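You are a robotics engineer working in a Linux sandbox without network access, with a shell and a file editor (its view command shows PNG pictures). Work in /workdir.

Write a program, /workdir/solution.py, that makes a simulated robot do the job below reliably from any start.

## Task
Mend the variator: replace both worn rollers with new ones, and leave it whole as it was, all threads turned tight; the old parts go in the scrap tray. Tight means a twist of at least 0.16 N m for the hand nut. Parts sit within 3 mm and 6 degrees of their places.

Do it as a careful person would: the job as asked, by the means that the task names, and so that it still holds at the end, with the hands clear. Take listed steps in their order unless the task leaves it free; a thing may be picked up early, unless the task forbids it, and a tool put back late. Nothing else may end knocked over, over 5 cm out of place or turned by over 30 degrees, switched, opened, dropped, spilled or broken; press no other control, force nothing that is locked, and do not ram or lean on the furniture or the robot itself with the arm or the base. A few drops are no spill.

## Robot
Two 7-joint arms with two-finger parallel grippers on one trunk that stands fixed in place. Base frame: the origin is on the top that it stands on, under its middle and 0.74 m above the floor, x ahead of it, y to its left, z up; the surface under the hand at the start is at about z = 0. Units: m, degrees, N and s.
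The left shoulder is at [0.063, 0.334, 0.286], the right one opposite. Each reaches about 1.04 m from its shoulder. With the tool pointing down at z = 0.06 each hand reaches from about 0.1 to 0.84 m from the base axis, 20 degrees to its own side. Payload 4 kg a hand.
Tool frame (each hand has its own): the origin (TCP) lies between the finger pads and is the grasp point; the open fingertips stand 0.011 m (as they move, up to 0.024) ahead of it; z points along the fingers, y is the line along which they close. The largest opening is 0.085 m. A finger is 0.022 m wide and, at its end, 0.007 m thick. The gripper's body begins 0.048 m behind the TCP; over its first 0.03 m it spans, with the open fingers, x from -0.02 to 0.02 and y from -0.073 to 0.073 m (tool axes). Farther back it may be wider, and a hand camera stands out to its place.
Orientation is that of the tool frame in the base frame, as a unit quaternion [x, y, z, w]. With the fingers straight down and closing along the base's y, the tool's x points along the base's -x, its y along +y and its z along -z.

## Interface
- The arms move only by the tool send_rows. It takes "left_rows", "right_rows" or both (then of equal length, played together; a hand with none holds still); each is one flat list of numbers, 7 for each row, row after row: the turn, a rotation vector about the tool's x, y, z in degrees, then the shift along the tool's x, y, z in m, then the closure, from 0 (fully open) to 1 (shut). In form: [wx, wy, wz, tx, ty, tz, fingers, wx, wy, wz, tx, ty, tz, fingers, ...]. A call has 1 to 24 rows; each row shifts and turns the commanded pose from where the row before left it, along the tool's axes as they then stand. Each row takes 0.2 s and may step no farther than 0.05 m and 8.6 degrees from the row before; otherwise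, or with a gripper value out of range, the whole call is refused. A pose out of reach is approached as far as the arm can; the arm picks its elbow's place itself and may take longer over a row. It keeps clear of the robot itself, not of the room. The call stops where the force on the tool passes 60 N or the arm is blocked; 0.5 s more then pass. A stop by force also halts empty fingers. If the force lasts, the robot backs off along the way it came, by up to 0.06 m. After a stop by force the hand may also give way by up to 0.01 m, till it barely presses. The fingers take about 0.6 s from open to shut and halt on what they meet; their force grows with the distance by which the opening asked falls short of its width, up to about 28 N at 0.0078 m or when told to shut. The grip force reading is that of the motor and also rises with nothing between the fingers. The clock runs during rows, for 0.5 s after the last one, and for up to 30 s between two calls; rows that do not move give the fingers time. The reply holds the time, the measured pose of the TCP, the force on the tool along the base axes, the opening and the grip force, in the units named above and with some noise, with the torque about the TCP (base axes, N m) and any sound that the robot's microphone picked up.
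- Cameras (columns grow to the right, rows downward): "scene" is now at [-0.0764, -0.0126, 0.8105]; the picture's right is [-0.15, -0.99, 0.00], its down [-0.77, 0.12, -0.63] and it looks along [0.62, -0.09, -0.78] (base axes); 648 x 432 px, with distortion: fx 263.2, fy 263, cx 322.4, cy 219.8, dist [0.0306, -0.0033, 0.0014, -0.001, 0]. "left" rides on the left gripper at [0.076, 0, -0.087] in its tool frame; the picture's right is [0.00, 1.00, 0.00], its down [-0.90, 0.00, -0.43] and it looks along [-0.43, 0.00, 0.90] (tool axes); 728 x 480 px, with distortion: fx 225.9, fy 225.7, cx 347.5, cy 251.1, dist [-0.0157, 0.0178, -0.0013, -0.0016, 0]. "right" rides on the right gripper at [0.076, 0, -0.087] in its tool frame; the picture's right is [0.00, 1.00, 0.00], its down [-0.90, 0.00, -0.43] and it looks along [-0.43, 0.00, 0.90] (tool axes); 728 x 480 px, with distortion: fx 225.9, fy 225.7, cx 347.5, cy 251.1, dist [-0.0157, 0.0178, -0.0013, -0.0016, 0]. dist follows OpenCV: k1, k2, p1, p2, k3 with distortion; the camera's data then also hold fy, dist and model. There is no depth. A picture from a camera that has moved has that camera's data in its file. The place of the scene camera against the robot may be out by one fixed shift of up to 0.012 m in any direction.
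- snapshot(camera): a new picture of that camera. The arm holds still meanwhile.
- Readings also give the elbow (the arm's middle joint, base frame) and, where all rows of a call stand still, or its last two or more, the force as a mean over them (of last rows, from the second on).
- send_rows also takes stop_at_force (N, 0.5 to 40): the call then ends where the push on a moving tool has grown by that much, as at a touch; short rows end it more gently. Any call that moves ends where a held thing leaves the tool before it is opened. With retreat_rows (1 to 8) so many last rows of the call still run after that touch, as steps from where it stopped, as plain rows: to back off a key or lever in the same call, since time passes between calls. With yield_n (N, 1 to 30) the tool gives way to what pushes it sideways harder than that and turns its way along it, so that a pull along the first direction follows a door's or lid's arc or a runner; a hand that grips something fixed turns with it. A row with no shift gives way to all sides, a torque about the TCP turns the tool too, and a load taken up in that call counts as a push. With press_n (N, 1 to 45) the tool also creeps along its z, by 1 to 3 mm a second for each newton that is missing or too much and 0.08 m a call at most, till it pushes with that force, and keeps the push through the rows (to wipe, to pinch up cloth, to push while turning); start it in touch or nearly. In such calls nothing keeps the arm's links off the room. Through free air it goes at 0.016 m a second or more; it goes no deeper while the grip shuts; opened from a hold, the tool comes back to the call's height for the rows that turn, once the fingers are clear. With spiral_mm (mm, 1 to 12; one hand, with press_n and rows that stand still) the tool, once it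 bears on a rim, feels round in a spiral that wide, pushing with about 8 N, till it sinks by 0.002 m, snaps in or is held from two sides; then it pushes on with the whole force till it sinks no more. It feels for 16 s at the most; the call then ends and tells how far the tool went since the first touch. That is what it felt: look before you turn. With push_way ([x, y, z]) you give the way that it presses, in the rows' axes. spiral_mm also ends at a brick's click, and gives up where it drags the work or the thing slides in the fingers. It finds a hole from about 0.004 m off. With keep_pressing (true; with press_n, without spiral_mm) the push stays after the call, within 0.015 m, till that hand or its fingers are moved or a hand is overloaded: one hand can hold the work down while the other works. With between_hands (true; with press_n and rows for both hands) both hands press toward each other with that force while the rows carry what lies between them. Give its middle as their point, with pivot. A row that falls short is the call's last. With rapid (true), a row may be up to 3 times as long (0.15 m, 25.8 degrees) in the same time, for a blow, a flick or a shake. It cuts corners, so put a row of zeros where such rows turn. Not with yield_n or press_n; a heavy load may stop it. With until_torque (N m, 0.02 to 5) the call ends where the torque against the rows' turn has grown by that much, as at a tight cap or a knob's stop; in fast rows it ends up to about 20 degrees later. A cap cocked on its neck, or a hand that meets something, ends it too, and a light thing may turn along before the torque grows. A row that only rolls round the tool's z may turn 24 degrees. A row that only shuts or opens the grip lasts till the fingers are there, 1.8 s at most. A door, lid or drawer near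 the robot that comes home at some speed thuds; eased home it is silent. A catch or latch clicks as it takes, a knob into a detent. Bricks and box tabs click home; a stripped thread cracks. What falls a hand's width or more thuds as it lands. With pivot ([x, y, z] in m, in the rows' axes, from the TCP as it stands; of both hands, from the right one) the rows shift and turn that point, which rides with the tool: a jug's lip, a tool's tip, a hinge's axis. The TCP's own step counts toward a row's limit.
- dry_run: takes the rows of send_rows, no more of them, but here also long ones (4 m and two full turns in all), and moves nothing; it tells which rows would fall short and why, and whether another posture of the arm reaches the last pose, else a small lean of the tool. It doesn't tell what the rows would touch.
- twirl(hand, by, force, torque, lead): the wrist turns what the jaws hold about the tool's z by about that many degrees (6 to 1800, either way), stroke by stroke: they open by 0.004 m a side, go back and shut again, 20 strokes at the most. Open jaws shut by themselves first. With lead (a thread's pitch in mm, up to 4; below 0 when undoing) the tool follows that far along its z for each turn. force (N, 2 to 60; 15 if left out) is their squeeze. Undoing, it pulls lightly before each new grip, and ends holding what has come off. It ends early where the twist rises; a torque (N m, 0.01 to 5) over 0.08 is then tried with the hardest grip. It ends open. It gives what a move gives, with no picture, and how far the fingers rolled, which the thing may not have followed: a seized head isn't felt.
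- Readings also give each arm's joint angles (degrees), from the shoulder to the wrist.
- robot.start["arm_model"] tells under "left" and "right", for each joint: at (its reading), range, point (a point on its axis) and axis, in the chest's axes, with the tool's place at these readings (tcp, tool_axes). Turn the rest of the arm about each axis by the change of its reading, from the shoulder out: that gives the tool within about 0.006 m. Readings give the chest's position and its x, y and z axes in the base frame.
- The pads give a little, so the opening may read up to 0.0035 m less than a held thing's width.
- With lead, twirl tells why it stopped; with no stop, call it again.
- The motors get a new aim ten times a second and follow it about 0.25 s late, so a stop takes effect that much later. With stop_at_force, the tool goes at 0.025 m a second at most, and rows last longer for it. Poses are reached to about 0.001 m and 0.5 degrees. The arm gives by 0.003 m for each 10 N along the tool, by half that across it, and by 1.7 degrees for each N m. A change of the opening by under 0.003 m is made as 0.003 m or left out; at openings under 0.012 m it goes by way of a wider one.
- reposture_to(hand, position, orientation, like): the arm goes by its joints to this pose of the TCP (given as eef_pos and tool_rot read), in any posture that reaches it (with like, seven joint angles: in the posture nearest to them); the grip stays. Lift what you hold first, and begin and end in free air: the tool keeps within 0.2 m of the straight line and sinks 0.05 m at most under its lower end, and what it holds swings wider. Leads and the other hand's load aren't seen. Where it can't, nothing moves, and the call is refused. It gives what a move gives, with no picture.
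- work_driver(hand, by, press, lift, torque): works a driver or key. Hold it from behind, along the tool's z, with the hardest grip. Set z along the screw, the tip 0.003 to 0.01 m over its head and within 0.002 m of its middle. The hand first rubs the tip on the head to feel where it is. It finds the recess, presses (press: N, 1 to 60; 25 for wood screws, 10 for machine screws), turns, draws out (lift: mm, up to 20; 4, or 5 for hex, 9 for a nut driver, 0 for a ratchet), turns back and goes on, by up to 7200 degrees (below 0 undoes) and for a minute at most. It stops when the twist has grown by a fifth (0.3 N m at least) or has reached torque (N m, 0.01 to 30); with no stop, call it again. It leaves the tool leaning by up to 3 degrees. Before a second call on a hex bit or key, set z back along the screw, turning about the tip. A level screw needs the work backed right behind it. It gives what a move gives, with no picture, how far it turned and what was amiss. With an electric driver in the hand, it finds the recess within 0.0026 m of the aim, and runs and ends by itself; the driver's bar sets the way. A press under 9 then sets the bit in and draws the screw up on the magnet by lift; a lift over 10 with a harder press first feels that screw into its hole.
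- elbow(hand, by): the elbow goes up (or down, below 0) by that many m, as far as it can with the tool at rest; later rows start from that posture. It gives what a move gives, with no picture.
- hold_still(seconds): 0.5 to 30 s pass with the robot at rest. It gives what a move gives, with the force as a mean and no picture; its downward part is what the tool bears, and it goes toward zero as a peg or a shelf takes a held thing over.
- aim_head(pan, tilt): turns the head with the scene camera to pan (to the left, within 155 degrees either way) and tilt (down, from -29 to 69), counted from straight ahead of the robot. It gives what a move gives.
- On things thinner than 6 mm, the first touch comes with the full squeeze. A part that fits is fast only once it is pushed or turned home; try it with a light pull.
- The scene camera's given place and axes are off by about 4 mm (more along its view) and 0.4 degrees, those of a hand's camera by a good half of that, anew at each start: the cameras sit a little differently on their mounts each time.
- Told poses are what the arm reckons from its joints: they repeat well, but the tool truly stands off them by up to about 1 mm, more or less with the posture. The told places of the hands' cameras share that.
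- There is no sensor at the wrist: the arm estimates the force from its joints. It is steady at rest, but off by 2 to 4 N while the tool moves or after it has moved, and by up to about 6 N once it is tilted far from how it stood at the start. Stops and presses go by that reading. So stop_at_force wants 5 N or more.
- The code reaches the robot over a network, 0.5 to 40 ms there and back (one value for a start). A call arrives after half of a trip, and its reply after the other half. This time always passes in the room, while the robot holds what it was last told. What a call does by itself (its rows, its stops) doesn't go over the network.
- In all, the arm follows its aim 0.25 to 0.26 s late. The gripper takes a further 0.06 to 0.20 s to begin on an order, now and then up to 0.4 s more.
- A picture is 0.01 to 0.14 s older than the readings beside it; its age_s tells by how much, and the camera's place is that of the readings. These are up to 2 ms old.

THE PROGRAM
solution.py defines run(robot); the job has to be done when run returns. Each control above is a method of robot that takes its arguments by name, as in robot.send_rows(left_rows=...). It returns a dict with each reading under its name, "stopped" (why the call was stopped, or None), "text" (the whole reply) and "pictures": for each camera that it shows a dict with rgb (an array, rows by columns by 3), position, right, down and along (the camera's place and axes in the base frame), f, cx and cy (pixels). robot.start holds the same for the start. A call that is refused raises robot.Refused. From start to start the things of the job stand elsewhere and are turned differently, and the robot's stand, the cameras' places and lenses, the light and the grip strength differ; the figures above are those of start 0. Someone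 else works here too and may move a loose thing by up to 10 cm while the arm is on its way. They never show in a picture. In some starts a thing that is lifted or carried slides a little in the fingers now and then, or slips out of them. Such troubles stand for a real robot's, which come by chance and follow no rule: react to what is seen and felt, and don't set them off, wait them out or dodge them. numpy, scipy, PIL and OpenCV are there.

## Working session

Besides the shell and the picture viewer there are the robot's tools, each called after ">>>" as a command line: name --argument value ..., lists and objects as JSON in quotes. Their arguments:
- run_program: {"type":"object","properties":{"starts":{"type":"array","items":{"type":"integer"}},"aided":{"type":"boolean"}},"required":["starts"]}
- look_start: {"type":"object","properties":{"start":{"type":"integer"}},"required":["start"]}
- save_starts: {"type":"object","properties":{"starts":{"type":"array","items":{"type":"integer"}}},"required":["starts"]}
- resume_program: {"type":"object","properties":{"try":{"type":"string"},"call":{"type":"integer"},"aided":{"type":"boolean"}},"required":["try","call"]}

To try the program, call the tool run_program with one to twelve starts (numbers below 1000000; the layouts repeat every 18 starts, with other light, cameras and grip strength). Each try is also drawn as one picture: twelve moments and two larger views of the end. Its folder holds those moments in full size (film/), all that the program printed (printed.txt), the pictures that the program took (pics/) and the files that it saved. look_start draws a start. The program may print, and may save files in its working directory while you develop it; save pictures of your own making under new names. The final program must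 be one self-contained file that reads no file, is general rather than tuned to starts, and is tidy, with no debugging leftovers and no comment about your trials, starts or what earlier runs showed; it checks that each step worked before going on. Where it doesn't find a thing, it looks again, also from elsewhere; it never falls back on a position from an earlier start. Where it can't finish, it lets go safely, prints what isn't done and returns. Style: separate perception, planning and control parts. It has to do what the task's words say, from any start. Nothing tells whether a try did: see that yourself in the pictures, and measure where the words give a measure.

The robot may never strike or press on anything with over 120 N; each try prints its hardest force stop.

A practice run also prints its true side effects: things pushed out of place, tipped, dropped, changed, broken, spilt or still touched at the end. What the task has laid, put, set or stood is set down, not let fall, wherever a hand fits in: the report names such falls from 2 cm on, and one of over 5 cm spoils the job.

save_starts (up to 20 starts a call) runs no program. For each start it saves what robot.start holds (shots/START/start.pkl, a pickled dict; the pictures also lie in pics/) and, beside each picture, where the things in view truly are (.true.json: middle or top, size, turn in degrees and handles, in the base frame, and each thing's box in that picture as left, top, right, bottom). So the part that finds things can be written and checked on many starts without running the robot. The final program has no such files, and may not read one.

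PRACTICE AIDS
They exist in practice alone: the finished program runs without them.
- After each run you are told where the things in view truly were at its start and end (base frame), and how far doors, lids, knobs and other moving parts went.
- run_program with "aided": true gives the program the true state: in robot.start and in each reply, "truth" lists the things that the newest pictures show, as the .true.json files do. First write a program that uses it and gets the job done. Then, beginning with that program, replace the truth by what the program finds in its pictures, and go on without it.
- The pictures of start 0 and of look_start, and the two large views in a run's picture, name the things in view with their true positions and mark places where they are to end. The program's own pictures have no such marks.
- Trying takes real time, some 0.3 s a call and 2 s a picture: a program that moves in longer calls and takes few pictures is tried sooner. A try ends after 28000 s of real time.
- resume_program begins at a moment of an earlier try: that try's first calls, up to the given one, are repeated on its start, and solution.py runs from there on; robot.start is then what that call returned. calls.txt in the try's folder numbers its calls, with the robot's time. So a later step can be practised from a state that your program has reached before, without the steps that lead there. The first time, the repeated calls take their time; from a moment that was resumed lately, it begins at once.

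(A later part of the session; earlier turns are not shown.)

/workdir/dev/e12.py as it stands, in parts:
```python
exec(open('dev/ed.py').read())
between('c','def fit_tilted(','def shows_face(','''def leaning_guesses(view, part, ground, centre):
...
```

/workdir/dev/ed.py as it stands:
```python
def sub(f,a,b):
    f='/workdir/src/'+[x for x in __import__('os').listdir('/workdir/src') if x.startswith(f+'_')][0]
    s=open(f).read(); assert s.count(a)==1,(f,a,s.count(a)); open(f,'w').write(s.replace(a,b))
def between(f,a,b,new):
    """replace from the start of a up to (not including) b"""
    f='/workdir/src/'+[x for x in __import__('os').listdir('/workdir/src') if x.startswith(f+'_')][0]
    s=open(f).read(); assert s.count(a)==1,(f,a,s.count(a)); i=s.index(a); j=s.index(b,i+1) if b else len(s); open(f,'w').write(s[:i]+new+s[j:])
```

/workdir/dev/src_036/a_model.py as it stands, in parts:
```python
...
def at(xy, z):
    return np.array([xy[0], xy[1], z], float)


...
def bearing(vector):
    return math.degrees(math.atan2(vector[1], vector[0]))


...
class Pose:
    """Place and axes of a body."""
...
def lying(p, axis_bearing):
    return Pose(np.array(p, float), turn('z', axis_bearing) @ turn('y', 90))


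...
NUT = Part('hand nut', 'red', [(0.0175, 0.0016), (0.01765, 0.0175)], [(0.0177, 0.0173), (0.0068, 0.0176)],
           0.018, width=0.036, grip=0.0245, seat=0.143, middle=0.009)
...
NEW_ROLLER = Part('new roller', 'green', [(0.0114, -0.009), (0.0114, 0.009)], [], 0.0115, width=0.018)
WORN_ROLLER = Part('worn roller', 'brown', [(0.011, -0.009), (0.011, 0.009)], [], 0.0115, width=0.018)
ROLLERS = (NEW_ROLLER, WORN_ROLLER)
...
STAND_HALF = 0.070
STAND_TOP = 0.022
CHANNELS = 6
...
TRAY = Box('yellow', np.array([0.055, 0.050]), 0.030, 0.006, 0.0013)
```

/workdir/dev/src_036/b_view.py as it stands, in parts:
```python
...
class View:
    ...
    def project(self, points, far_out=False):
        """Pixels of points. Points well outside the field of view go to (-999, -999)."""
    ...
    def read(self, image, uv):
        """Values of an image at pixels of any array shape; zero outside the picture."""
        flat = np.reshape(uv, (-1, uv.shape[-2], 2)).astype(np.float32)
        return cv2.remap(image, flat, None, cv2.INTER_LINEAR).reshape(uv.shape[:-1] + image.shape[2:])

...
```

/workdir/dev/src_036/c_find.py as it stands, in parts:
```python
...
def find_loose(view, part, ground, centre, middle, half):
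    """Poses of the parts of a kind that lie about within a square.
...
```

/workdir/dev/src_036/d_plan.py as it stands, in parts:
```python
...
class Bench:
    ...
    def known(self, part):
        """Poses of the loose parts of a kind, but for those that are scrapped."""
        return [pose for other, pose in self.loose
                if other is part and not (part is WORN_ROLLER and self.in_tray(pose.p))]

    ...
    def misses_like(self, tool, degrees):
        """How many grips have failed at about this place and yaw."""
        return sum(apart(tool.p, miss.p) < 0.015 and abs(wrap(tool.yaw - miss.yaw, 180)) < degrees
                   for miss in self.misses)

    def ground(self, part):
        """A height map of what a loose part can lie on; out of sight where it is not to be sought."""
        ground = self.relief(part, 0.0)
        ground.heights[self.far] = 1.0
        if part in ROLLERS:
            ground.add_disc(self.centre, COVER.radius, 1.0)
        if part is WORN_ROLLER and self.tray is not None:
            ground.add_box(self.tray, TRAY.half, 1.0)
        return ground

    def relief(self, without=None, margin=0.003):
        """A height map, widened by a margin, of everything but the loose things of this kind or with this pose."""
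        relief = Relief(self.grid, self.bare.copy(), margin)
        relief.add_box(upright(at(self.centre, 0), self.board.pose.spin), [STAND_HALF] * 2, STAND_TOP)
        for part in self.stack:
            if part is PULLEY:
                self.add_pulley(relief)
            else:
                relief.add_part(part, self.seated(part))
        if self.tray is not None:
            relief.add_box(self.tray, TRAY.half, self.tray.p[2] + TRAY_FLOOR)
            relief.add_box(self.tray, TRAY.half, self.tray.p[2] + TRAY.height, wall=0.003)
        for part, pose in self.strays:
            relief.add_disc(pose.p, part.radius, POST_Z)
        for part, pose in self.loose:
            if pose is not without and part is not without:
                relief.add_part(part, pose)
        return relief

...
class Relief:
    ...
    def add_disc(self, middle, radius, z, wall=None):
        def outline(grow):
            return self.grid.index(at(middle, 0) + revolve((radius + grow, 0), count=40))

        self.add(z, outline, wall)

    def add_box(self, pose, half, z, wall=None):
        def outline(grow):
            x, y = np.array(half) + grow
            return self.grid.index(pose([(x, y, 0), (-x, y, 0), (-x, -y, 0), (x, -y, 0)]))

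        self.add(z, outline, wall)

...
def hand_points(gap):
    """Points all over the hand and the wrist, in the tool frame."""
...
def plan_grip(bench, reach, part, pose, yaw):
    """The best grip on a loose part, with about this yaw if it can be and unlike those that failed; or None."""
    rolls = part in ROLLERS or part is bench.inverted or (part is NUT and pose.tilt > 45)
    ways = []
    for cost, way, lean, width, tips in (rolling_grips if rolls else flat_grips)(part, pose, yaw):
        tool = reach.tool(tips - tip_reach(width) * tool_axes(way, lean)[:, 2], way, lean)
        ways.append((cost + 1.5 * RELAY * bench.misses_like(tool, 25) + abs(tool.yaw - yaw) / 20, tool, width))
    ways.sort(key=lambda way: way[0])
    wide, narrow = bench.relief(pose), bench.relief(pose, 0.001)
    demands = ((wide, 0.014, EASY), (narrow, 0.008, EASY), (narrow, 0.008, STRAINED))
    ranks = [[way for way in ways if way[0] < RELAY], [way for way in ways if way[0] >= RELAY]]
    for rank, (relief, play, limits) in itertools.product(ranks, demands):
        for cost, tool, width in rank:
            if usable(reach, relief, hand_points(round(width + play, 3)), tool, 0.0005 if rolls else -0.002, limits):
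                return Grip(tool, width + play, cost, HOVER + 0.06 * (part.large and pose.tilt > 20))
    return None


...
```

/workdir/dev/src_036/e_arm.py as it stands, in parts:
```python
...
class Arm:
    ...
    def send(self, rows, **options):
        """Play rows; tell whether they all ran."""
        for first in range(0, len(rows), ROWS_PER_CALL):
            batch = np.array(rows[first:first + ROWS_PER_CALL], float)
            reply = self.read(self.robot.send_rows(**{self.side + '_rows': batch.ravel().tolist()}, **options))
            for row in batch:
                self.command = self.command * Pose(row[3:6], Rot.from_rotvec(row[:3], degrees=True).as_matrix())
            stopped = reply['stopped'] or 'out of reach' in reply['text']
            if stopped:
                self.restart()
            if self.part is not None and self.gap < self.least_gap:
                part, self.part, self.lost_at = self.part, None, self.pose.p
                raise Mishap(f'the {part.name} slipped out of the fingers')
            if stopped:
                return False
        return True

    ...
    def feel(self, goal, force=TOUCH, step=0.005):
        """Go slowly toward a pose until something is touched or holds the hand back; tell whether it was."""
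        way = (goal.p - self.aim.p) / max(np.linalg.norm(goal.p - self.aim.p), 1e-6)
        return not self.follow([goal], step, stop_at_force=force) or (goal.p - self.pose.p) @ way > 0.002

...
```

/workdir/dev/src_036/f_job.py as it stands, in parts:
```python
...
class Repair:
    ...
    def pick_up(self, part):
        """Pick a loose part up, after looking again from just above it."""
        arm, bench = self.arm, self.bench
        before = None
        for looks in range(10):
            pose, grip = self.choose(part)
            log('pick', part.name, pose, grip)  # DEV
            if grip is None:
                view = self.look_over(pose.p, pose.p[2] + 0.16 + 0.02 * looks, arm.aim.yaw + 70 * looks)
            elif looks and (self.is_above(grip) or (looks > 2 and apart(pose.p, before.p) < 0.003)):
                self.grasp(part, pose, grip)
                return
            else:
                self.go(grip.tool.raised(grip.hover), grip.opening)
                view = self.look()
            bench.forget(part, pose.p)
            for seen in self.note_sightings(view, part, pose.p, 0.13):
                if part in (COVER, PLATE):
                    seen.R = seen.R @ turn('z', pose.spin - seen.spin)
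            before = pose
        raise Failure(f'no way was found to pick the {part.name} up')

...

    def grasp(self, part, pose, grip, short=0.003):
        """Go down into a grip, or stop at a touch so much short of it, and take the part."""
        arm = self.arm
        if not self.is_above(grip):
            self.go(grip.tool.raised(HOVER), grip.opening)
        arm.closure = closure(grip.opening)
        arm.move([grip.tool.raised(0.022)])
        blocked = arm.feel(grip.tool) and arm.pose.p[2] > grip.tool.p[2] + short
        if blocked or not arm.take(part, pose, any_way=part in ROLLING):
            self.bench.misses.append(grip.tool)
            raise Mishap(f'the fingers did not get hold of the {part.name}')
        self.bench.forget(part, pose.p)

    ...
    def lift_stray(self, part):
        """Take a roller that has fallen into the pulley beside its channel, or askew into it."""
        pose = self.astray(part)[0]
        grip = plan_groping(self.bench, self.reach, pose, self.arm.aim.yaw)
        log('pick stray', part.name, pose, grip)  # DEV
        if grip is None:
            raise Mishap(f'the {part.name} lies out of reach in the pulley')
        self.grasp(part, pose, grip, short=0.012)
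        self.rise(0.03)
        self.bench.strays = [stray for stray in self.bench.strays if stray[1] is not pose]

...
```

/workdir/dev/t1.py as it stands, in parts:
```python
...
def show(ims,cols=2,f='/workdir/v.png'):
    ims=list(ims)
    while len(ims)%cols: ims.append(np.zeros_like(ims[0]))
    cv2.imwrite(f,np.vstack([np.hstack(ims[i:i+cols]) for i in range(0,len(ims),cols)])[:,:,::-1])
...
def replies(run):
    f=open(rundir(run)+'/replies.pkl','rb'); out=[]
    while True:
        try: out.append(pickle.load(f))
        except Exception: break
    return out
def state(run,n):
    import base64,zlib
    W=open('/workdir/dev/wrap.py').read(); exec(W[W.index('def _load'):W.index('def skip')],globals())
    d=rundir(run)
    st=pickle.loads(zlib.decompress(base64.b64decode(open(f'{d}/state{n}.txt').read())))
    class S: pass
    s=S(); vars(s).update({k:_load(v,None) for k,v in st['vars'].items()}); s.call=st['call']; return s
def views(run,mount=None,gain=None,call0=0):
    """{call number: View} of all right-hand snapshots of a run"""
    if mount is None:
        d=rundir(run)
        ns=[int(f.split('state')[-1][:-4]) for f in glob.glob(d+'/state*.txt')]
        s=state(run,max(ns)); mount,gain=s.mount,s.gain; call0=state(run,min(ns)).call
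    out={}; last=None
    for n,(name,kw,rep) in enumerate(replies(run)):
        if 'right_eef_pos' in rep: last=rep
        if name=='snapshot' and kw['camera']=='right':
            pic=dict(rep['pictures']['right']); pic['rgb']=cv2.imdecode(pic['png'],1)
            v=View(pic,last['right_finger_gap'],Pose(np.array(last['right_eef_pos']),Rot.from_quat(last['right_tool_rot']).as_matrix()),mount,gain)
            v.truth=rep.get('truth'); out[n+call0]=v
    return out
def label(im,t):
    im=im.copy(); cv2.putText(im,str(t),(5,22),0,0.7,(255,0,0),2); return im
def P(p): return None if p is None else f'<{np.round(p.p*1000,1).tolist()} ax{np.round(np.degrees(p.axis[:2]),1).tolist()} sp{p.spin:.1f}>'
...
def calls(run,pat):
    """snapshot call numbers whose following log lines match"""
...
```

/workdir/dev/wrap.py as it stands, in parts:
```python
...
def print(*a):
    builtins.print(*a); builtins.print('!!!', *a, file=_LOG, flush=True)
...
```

View /workdir/v.png

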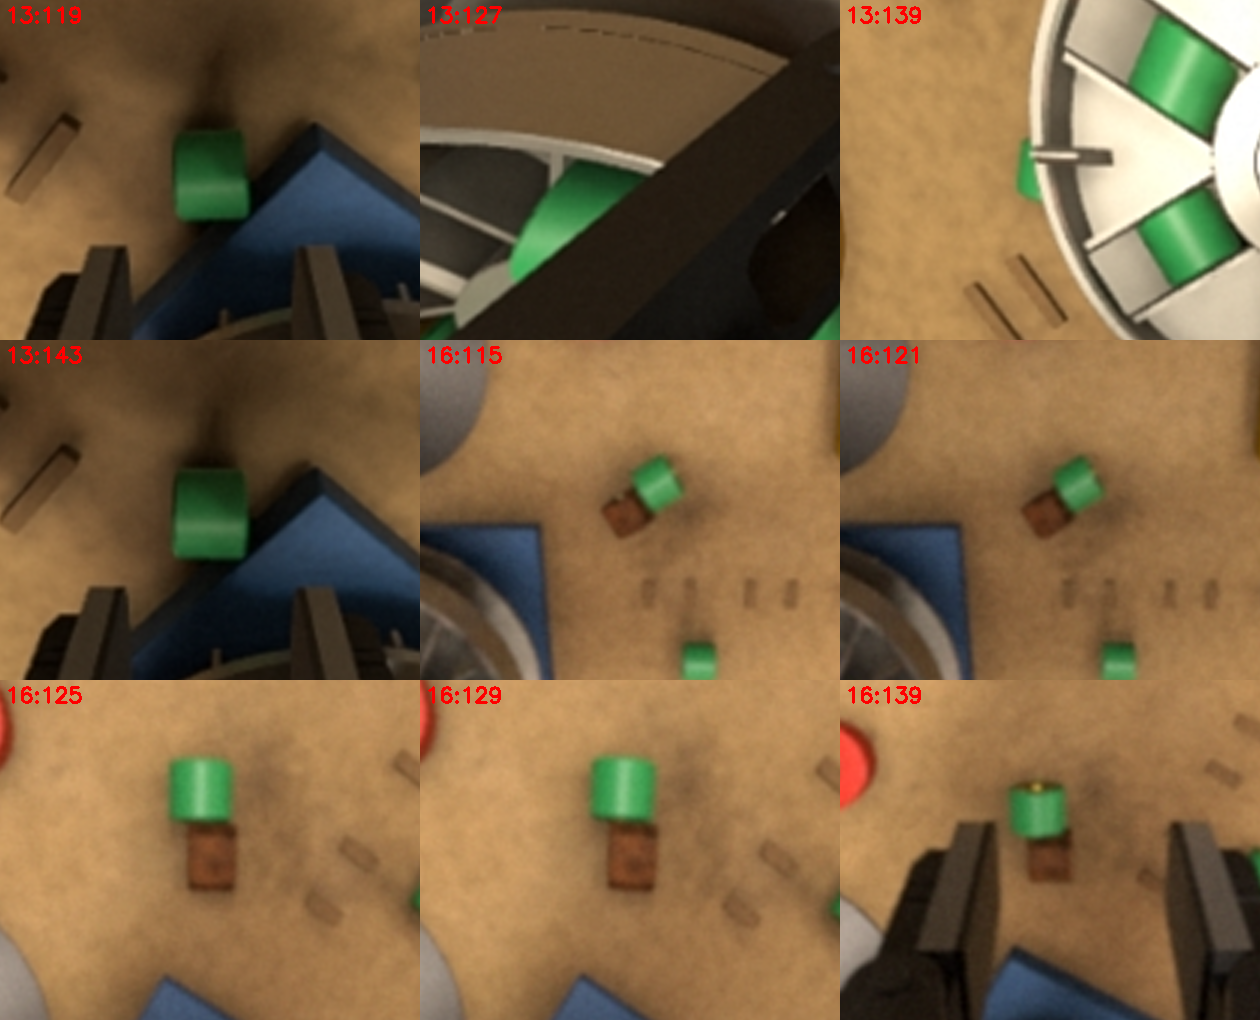

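```bash
cd /workdir && cat > /tmp/t.py <<'E'
exec(open('/workdir/dev/t1.py').read())
v=views('037_start13'); s=state('037_start13',6); c=s.bench.centre
print(c)
ims=[]
for k in [119]+[k for k in sorted(v) if k<10][1:]+calls('037_start13','pick new')[1:2]+calls('037_start13','search')[:2]:
    w=v[k]
    best=max([(sx,sy) for sx in (1,-1) for sy in (1,-1)],key=lambda q:-np.linalg.norm(at(c+0.07*np.array(q),0.02)[:2]-w.camera.p[:2]))
    im=cv2.resize(w.rgb,None,fx=5,fy=5,interpolation=cv2.INTER_CUBIC)
    for z,col in ((0.009,(255,255,0)),(0.022,(255,0,0)),(0.029,(0,255,0))):
        t=np.linspace(-0.07,0.07,60)
        pts=np.vstack([np.c_[t,0*t+q,0*t+z] for q in (0.07,-0.07)]+[np.c_[0*t+q,t,0*t+z] for q in (0.07,-0.07)])+at(c,0)
        for u in w.project(pts): cv2.circle(im,tuple(np.rint((u+0.5)*5-0.5).astype(int).tolist()),1,col,-1)
    u=(w.project(at(c+0.07*np.array(best),0.02))*5).astype(int); u=np.clip(u,(210,170),(im.shape[1]-210,im.shape[0]-170))
    ims.append(label(cv2.convertScaleAbs(im[u[1]-170:u[1]+170,u[0]-210:u[0]+210],alpha=1.5),f'{k} {w.camera.p[:2]-c}'))
show(ims[:6],3)
E
python /tmp/t.py
```

```text
[ 0.47 -0.23]
```

View /workdir/v.png

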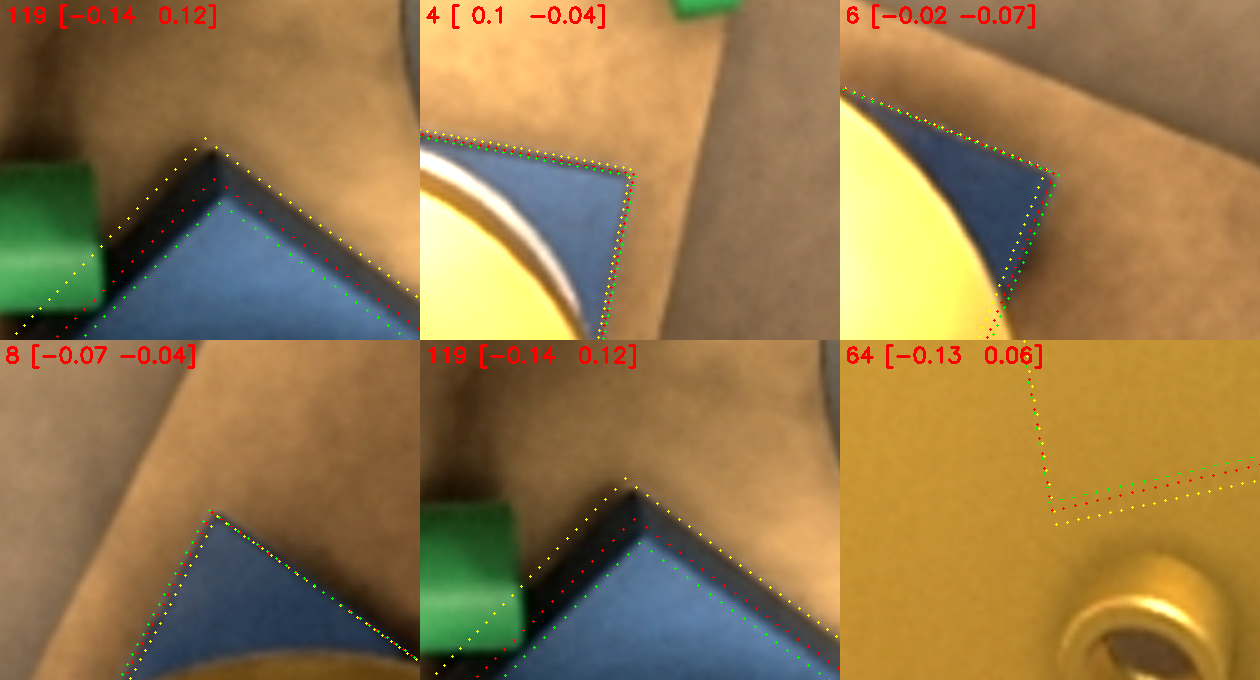

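```bash
cd /workdir && cat > /tmp/t.py <<'E'
exec(open('/workdir/dev/t1.py').read())
s=state('037_start13',6); c=s.bench.centre
for n,(name,kw,rep) in enumerate(replies('037_start13')):
    if name=='send_rows' and 'stop_at_force' in kw and n>115 and rep['stopped']:
        T=Pose(np.array(rep['right_eef_pos']),Rot.from_quat(rep['right_tool_rot']).as_matrix())
        p=T(hand_points(round(rep['right_finger_gap'],3)))
        out=[]
        for h in (0.067,0.07,0.072):
            m=(np.abs(p[:,:2]-c)<h).all(1); out.append(round(p[m,2].min()*1000,1))
        r=np.linalg.norm(p[:,:2]-c,axis=1); m=(p[:,2]<0.105)&(p[:,2]>0.035)
        print(n,out,'nearest to axis',round(r[m].min()*1000,1))
# picture fit of the stand's base
v=views('037_start13')
ks=[k for k in calls('037_start13','pick new')]+[2,4,6,8]
for half in (0.068,0.069,0.07):
  for top in (0.023,0.025,0.027,0.029):
    t=np.linspace(0.045,half,12); tot=[]
    for k in ks[:14]+[4,6,8]:
        w=v[k]; blue=((w.smooth[...,2]>1.15*w.smooth[...,0])&(w.smooth.sum(2)>100)).astype(np.float32)
        for sx,sy in ((-1,1),):
            a=np.vstack([np.c_[sx*t,0*t+sy*(half-0.001),0*t+top],np.c_[0*t+sx*(half-0.001),sy*t,0*t+top]])+at(c,0)
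            b=np.vstack([np.c_[sx*t,0*t+sy*(half+0.001),0*t+top],np.c_[0*t+sx*(half+0.001),sy*t,0*t+top]])+at(c,0)
            g=w.smooth[...,2]; cl=w.read(w.clear,w.project(a))*w.read(w.clear,w.project(b))
            tot.append(((w.read(g,w.project(a))-w.read(g,w.project(b)))*cl).mean())
    print(half,top,round(float(np.mean(tot)),1),end=' | ')
  print()
E
python /tmp/t.py
```

```text
121 [np.float64(28.3), np.float64(27.7), np.float64(27.4)] nearest to axis 78.2
145 [np.float64(138.4), np.float64(27.7), np.float64(27.0)] nearest to axis 94.5
155 [np.float64(28.2), np.float64(27.5), np.float64(27.2)] nearest to axis 77.3
163 [np.float64(27.8), np.float64(27.4), np.float64(27.1)] nearest to axis 79.0
171 [np.float64(28.2), np.float64(27.8), np.float64(27.2)] nearest to axis 77.0
179 [np.float64(27.8), np.float64(27.5), np.float64(27.1)] nearest to axis 78.1
187 [np.float64(28.2), np.float64(27.9), np.float64(27.5)] nearest to axis 77.6
195 [np.float64(28.7), np.float64(28.0), np.float64(27.3)] nearest to axis 92.7
208 [np.float64(27.8), np.float64(27.5), np.float64(26.8)] nearest to axis 76.8
216 [np.float64(28.1), np.float64(27.8), np.float64(27.4)] nearest to axis 76.5
224 [np.float64(28.0), np.float64(27.4), np.float64(27.0)] nearest to axis 76.1
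232 [np.float64(28.1), np.float64(27.7), np.float64(27.4)] nearest to axis 77.5
240 [np.float64(28.1), np.float64(27.5), np.float64(27.1)] nearest to axis 76.5
248 [np.float64(28.0), np.float64(27.3), np.float64(26.9)] nearest to axis 77.4
256 [np.float64(28.0), np.float64(27.3), np.float64(27.0)] nearest to axis 77.1
0.068 0.023 10.5 | 0.068 0.025 8.8 | 0.068 0.027 3.8 | 0.068 0.029 1.5 | 
0.069 0.023 9.4 | 0.069 0.025 13.8 | 0.069 0.027 11.9 | 0.069 0.029 5.6 | 
0.07 0.023 6.6 | 0.07 0.025 11.9 | 0.07 0.027 15.6 | 0.07 0.029 12.1 | 
```

```bash
cd /workdir && grep -n "relief(" src/*.py | cut -c1-140; python - <<'E'
exec(open('dev/ed.py').read())
sub('a','STAND_TOP = 0.022','STAND_TOP = 0.027')
sub('d','''        ground = self.relief(part, 0.0)
''','''        ground = self.relief((part, *ROLLERS), 0.0)
''')
sub('d','''        if part is WORN_ROLLER and self.tray is not None:
            ground.add_box(self.tray, TRAY.half, 1.0)
''','''        if part is WORN_ROLLER:
            for nut in self.known(NUT):     # its shaded side looks brown
                ground.add_disc(nut((0, 0, NUT.middle)), NUT.radius, 1.0)
            if self.tray is not None:
                ground.add_box(self.tray, TRAY.half, 1.0)
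''')
sub('d','''    def relief(self, without=None, margin=0.003):
        """A height map, widened by a margin, of everything but the loose things of this kind or with this pose."""
''','''    def relief(self, without=(), margin=0.003):
        """A height map, widened by a margin, of everything but the loose things of these kinds or with these poses."""
''')
sub('d','''            if pose is not without and part is not without:
''','''            if not any(other is part or other is pose for other in without):
''')
sub('d','''bench.relief(pose), bench.relief(pose, 0.001)''','''bench.relief([pose]), bench.relief([pose], 0.001)''')
sub('f','''                self.grasp(part, pose, grip)
                return
''','''                self.grasp(part, pose, grip, 0.008 if part in ROLLERS and bench.misses_like(grip.tool, 90) else 0.003)
                return
''')
sub('f','''    def grasp(self, part, pose, grip, short=0.003):''','''    def grasp(self, part, pose, grip, short):''')
sub('f','''self.grasp(part, pose, grip, short=0.012)''','''self.grasp(part, pose, grip, 0.012)''')
E
cat > /tmp/t.py <<'E'
exec(open('/workdir/dev/t1.py').read())
s=state('037_start13',6); b=s.bench; r=s.reach
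pose=lying(np.array([.3883,-.1868,.0204]),bearing([41.5,39.5]))
b.loose=[(p,q) for p,q in b.loose if p is not NEW_ROLLER]; b.misses=[]
for _ in range(4):
    g=plan_grip(b,r,NEW_ROLLER,pose,-90); print(g)
    if g: b.misses.append(g.tool)
s=state('037_start16',5); b=s.bench; v=views('037_start16'); b.channels=[]
for k in calls('037_start16','pick worn|search worn')[:24]:
    print(k,[P(p) for p in find_loose(v[k],WORN_ROLLER,b.ground(WORN_ROLLER).under,b.centre,np.array([.635,-.154]),0.13)])
E
python /tmp/t.py; grep -n "=== step" runs/037_start13/log.txt runs/037_start16/log.txt | grep "step [567]"
```

```text
src/d_plan.py:83:        ground = self.relief(part, 0.0)
src/d_plan.py:91:    def relief(self, without=None, margin=0.003):
src/d_plan.py:110:    def pulley_relief(self):
src/d_plan.py:317:    wide, narrow = bench.relief(pose), bench.relief(pose, 0.001)
src/d_plan.py:329:    relief, body, grips = bench.pulley_relief(), hand_points(ROLLER_OPENING), []
src/d_plan.py:409:        relief = bench.relief()
src/d_plan.py:441:    relief, body = bench.relief(), hand_points(part.width + 0.018)
src/d_plan.py:464:    relief, body = bench.relief(margin=0.005), np.vstack([hand_points(ROLLER_OPENING), in_hand(part.outline)])
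src/f_job.py:63:        route = plan_route(self.reach, self.bench.relief(), self.body(gap), arm.aim, goal)
src/f_job.py:70:        self.go(tool.raised(max(0.0, 0.012 - self.bench.relief().clearance(tool.pose(self.body())))))
src/f_job.py:682:        self.lay_down(tool or arm.aim.raised(-bench.relief().clearance(arm.pose(self.body()))))
Grip(tool=Tool(p=array([ 0.38, -0.18,  0.04]), yaw=np.float64(-16.41442321140221), lean=-7), opening=np.float64(0.03498845726811989), cost=np.float64(340.6792788394299), hover=0.045)
Grip(tool=Tool(p=array([ 0.38, -0.18,  0.04]), yaw=np.float64(-16.41442321140221), lean=-7), opening=np.float64(0.03498845726811989), cost=np.float64(490.6792788394299), hover=0.045)
Grip(tool=Tool(p=array([ 0.38, -0.18,  0.04]), yaw=np.float64(-16.41442321140221), lean=-7), opening=np.float64(0.03498845726811989), cost=np.float64(640.6792788394299), hover=0.045)
Grip(tool=Tool(p=array([ 0.38, -0.18,  0.04]), yaw=np.float64(-16.41442321140221), lean=-7), opening=np.float64(0.03498845726811989), cost=np.float64(790.6792788394299), hover=0.045)
113 ['<[633.0, -155.2, 20.0] ax[-32.2, 47.4] sp-48.7>']
115 ['<[632.7, -154.9, 20.0] ax[-30.0, 48.8] sp-59.3>']
119 ['<[633.3, -155.0, 20.0] ax[-29.6, 49.1] sp-60.0>']
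121 ['<[633.0, -154.8, 20.0] ax[-22.8, 52.6] sp-65.2>']
125 ['<[633.0, -154.9, 20.0] ax[-31.0, 48.2] sp-55.4>']
129 ['<[633.1, -155.1, 20.0] ax[-30.8, 48.3] sp-56.5>']
139 ['<[633.3, -154.1, 20.0] ax[27.9, -50.0] sp119.7>']
141 ['<[631.8, -155.8, 20.0] ax[50.7, 26.7] sp25.7>']
145 ['<[633.2, -155.0, 20.0] ax[-28.4, 49.8] sp-57.8>']
147 ['<[634.0, -154.9, 20.0] ax[-26.0, 51.1] sp-51.9>']
149 ['<[633.8, -155.0, 20.0] ax[-26.9, 50.6] sp-61.2>']
158 ['<[633.6, -153.9, 20.0] ax[27.3, -50.4] sp117.3>']
160 ['<[633.3, -154.6, 20.0] ax[-30.1, 48.8] sp152.3>']
164 ['<[633.4, -154.9, 20.0] ax[-29.0, 49.4] sp-58.4>']
166 ['<[633.3, -154.8, 20.0] ax[-30.5, 48.5] sp-61.5>']
176 ['<[634.3, -153.1, 20.0] ax[46.8, 33.0] sp-148.2>']
178 ['<[633.6, -155.0, 20.0] ax[28.9, -49.4] sp-60.2>']
182 ['<[633.0, -154.9, 20.0] ax[-30.5, 48.5] sp115.0>']
184 ['<[632.3, -154.7, 20.0] ax[-25.0, 51.6] sp-64.0>']
188 ['<[633.4, -155.2, 20.0] ax[-30.6, 48.4] sp-56.5>']
190 ['<[632.7, -154.5, 20.0] ax[-22.7, 52.6] sp-65.9>']
200 ['<[633.9, -153.8, 20.0] ax[27.6, -50.2] sp119.0>']
204 ['<[633.7, -155.1, 20.0] ax[-28.8, 49.5] sp-52.5>']
208 ['<[633.3, -155.2, 20.0] ax[-30.7, 48.4] sp-56.2>']
runs/037_start13/log.txt:140:=== step 5 put the worn rollers in the scrap tray (after call 85)
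runs/037_start13/log.txt:217:=== step 6 fit the new rollers (after call 115)
runs/037_start16/log.txt:134:=== step 5 put the worn rollers in the scrap tray (after call 84)
runs/037_start16/log.txt:894:=== step 6 fit the new rollers (after call 479)
runs/037_start16/log.txt:1026:=== step 7 put the ramp plate on (after call 547)
```

```bash
cd /workdir; ls; ls src dev; wc -l src/*.py; cat build.py
```

```text
build.py
dev
last.sh
m_left0.png
m_left1.png
m_right0.png
m_right1.png
m_scene0.png
m_scene1.png
mont.py
pics
runs
shots
solution.py
src
start0
v.png
v1.png
v2.png
dev:
brief.sh
cal0.npy
e1.py
e10.py
e11.py
e12.py
e2.py
e3.py
e4.py
e5.py
e6.py
e7.py
e8.py
e9.py
ed.py
ends.py
fbench.py
g1.py
g2.py
g3.py
gcov.py
geo.py
kin.py
lastopen.py
lean.py
lean2.py
lean3.py
lib0.py
lib1.py
m2.py
mkbench.py
mkstray.py
mktray.py
pk.py
pk2.py
pk3.py
q1.py
q2.py
q3.py
q4.py
q5.py
q6.py
rbench.py
sbench.py
src_017
src_018
src_019
src_021
src_022
src_024
src_029
src_031
src_033
src_034
src_036
stray.pkl
t1.py
tray.pkl
wrap.py

src:
a_model.py
b_view.py
c_find.py
d_plan.py
e_arm.py
f_job.py
   227 src/a_model.py
   245 src/b_view.py
   364 src/c_find.py
   488 src/d_plan.py
   162 src/e_arm.py
   712 src/f_job.py
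  2198 total
"""build.py final | dev [--until N] [--from RUN STEP]"""
import sys,glob,pickle,base64,zlib
src=''.join(open(f).read() for f in sorted(glob.glob('/workdir/src/[a-z]_*.py')))
a=sys.argv[1:]
if a[0]=='final':
    out=''.join(l for l in src.splitlines(True) if not l.rstrip().endswith('# DEV'))
else:
    s0,s1,state,call=0,99,'',0
    if '--until' in a: s1=int(a[a.index('--until')+1])
    if '--from' in a:
        run,s0=a[a.index('--from')+1],int(a[a.index('--from')+2])
        d=sorted(glob.glob(f'/workdir/runs/{run}*'),key=len)[0]
        state=open(f'{d}/state{s0}.txt').read(); call=pickle.loads(zlib.decompress(base64.b64decode(state)))['call']
        if '--at' in a: call=int(a[a.index('--at')+1])
        print('resume',d.split('/')[-1],'call',call)
    chaos=eval(a[a.index('--chaos')+1]) if '--chaos' in a else None
    only=eval(a[a.index('--only')+1]) if '--only' in a else None
    out=src+f'\nONLY={only!r}\nCHAOS={chaos!r}\nSTEP0,STEP1,CALL0,STATE={s0},{s1},{call},{state!r}\n'+open('/workdir/dev/wrap.py').read()
open('/workdir/solution.py','w').write(out); compile(out,'s','exec'); print(len(out.splitlines()),'lines')
```

```bash
cd /workdir; diff -r dev/src_036 src
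```

```text
diff -r dev/src_036/a_model.py src/a_model.py
194c194
< STAND_TOP = 0.022
---
> STAND_TOP = 0.027
diff -r dev/src_036/d_plan.py src/d_plan.py
83c83
<         ground = self.relief(part, 0.0)
---
>         ground = self.relief((part, *ROLLERS), 0.0)
87,88c87,91
<         if part is WORN_ROLLER and self.tray is not None:
<             ground.add_box(self.tray, TRAY.half, 1.0)
---
>         if part is WORN_ROLLER:
>             for nut in self.known(NUT):     # its shaded side looks brown
>                 ground.add_disc(nut((0, 0, NUT.middle)), NUT.radius, 1.0)
>             if self.tray is not None:
>                 ground.add_box(self.tray, TRAY.half, 1.0)
91,92c94,95
<     def relief(self, without=None, margin=0.003):
<         """A height map, widened by a margin, of everything but the loose things of this kind or with this pose."""
---
>     def relief(self, without=(), margin=0.003):
>         """A height map, widened by a margin, of everything but the loose things of these kinds or with these poses."""
106c109
<             if pose is not without and part is not without:
---
>             if not any(other is part or other is pose for other in without):
317c320
<     wide, narrow = bench.relief(pose), bench.relief(pose, 0.001)
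---
>     wide, narrow = bench.relief([pose]), bench.relief([pose], 0.001)
diff -r dev/src_036/f_job.py src/f_job.py
244c244
<                 self.grasp(part, pose, grip)
---
>                 self.grasp(part, pose, grip, 0.008 if part in ROLLERS and bench.misses_like(grip.tool, 90) else 0.003)
261c261
<     def grasp(self, part, pose, grip, short=0.003):
---
>     def grasp(self, part, pose, grip, short):
448c448
<         self.grasp(part, pose, grip, short=0.012)
---
>         self.grasp(part, pose, grip, 0.012)
```

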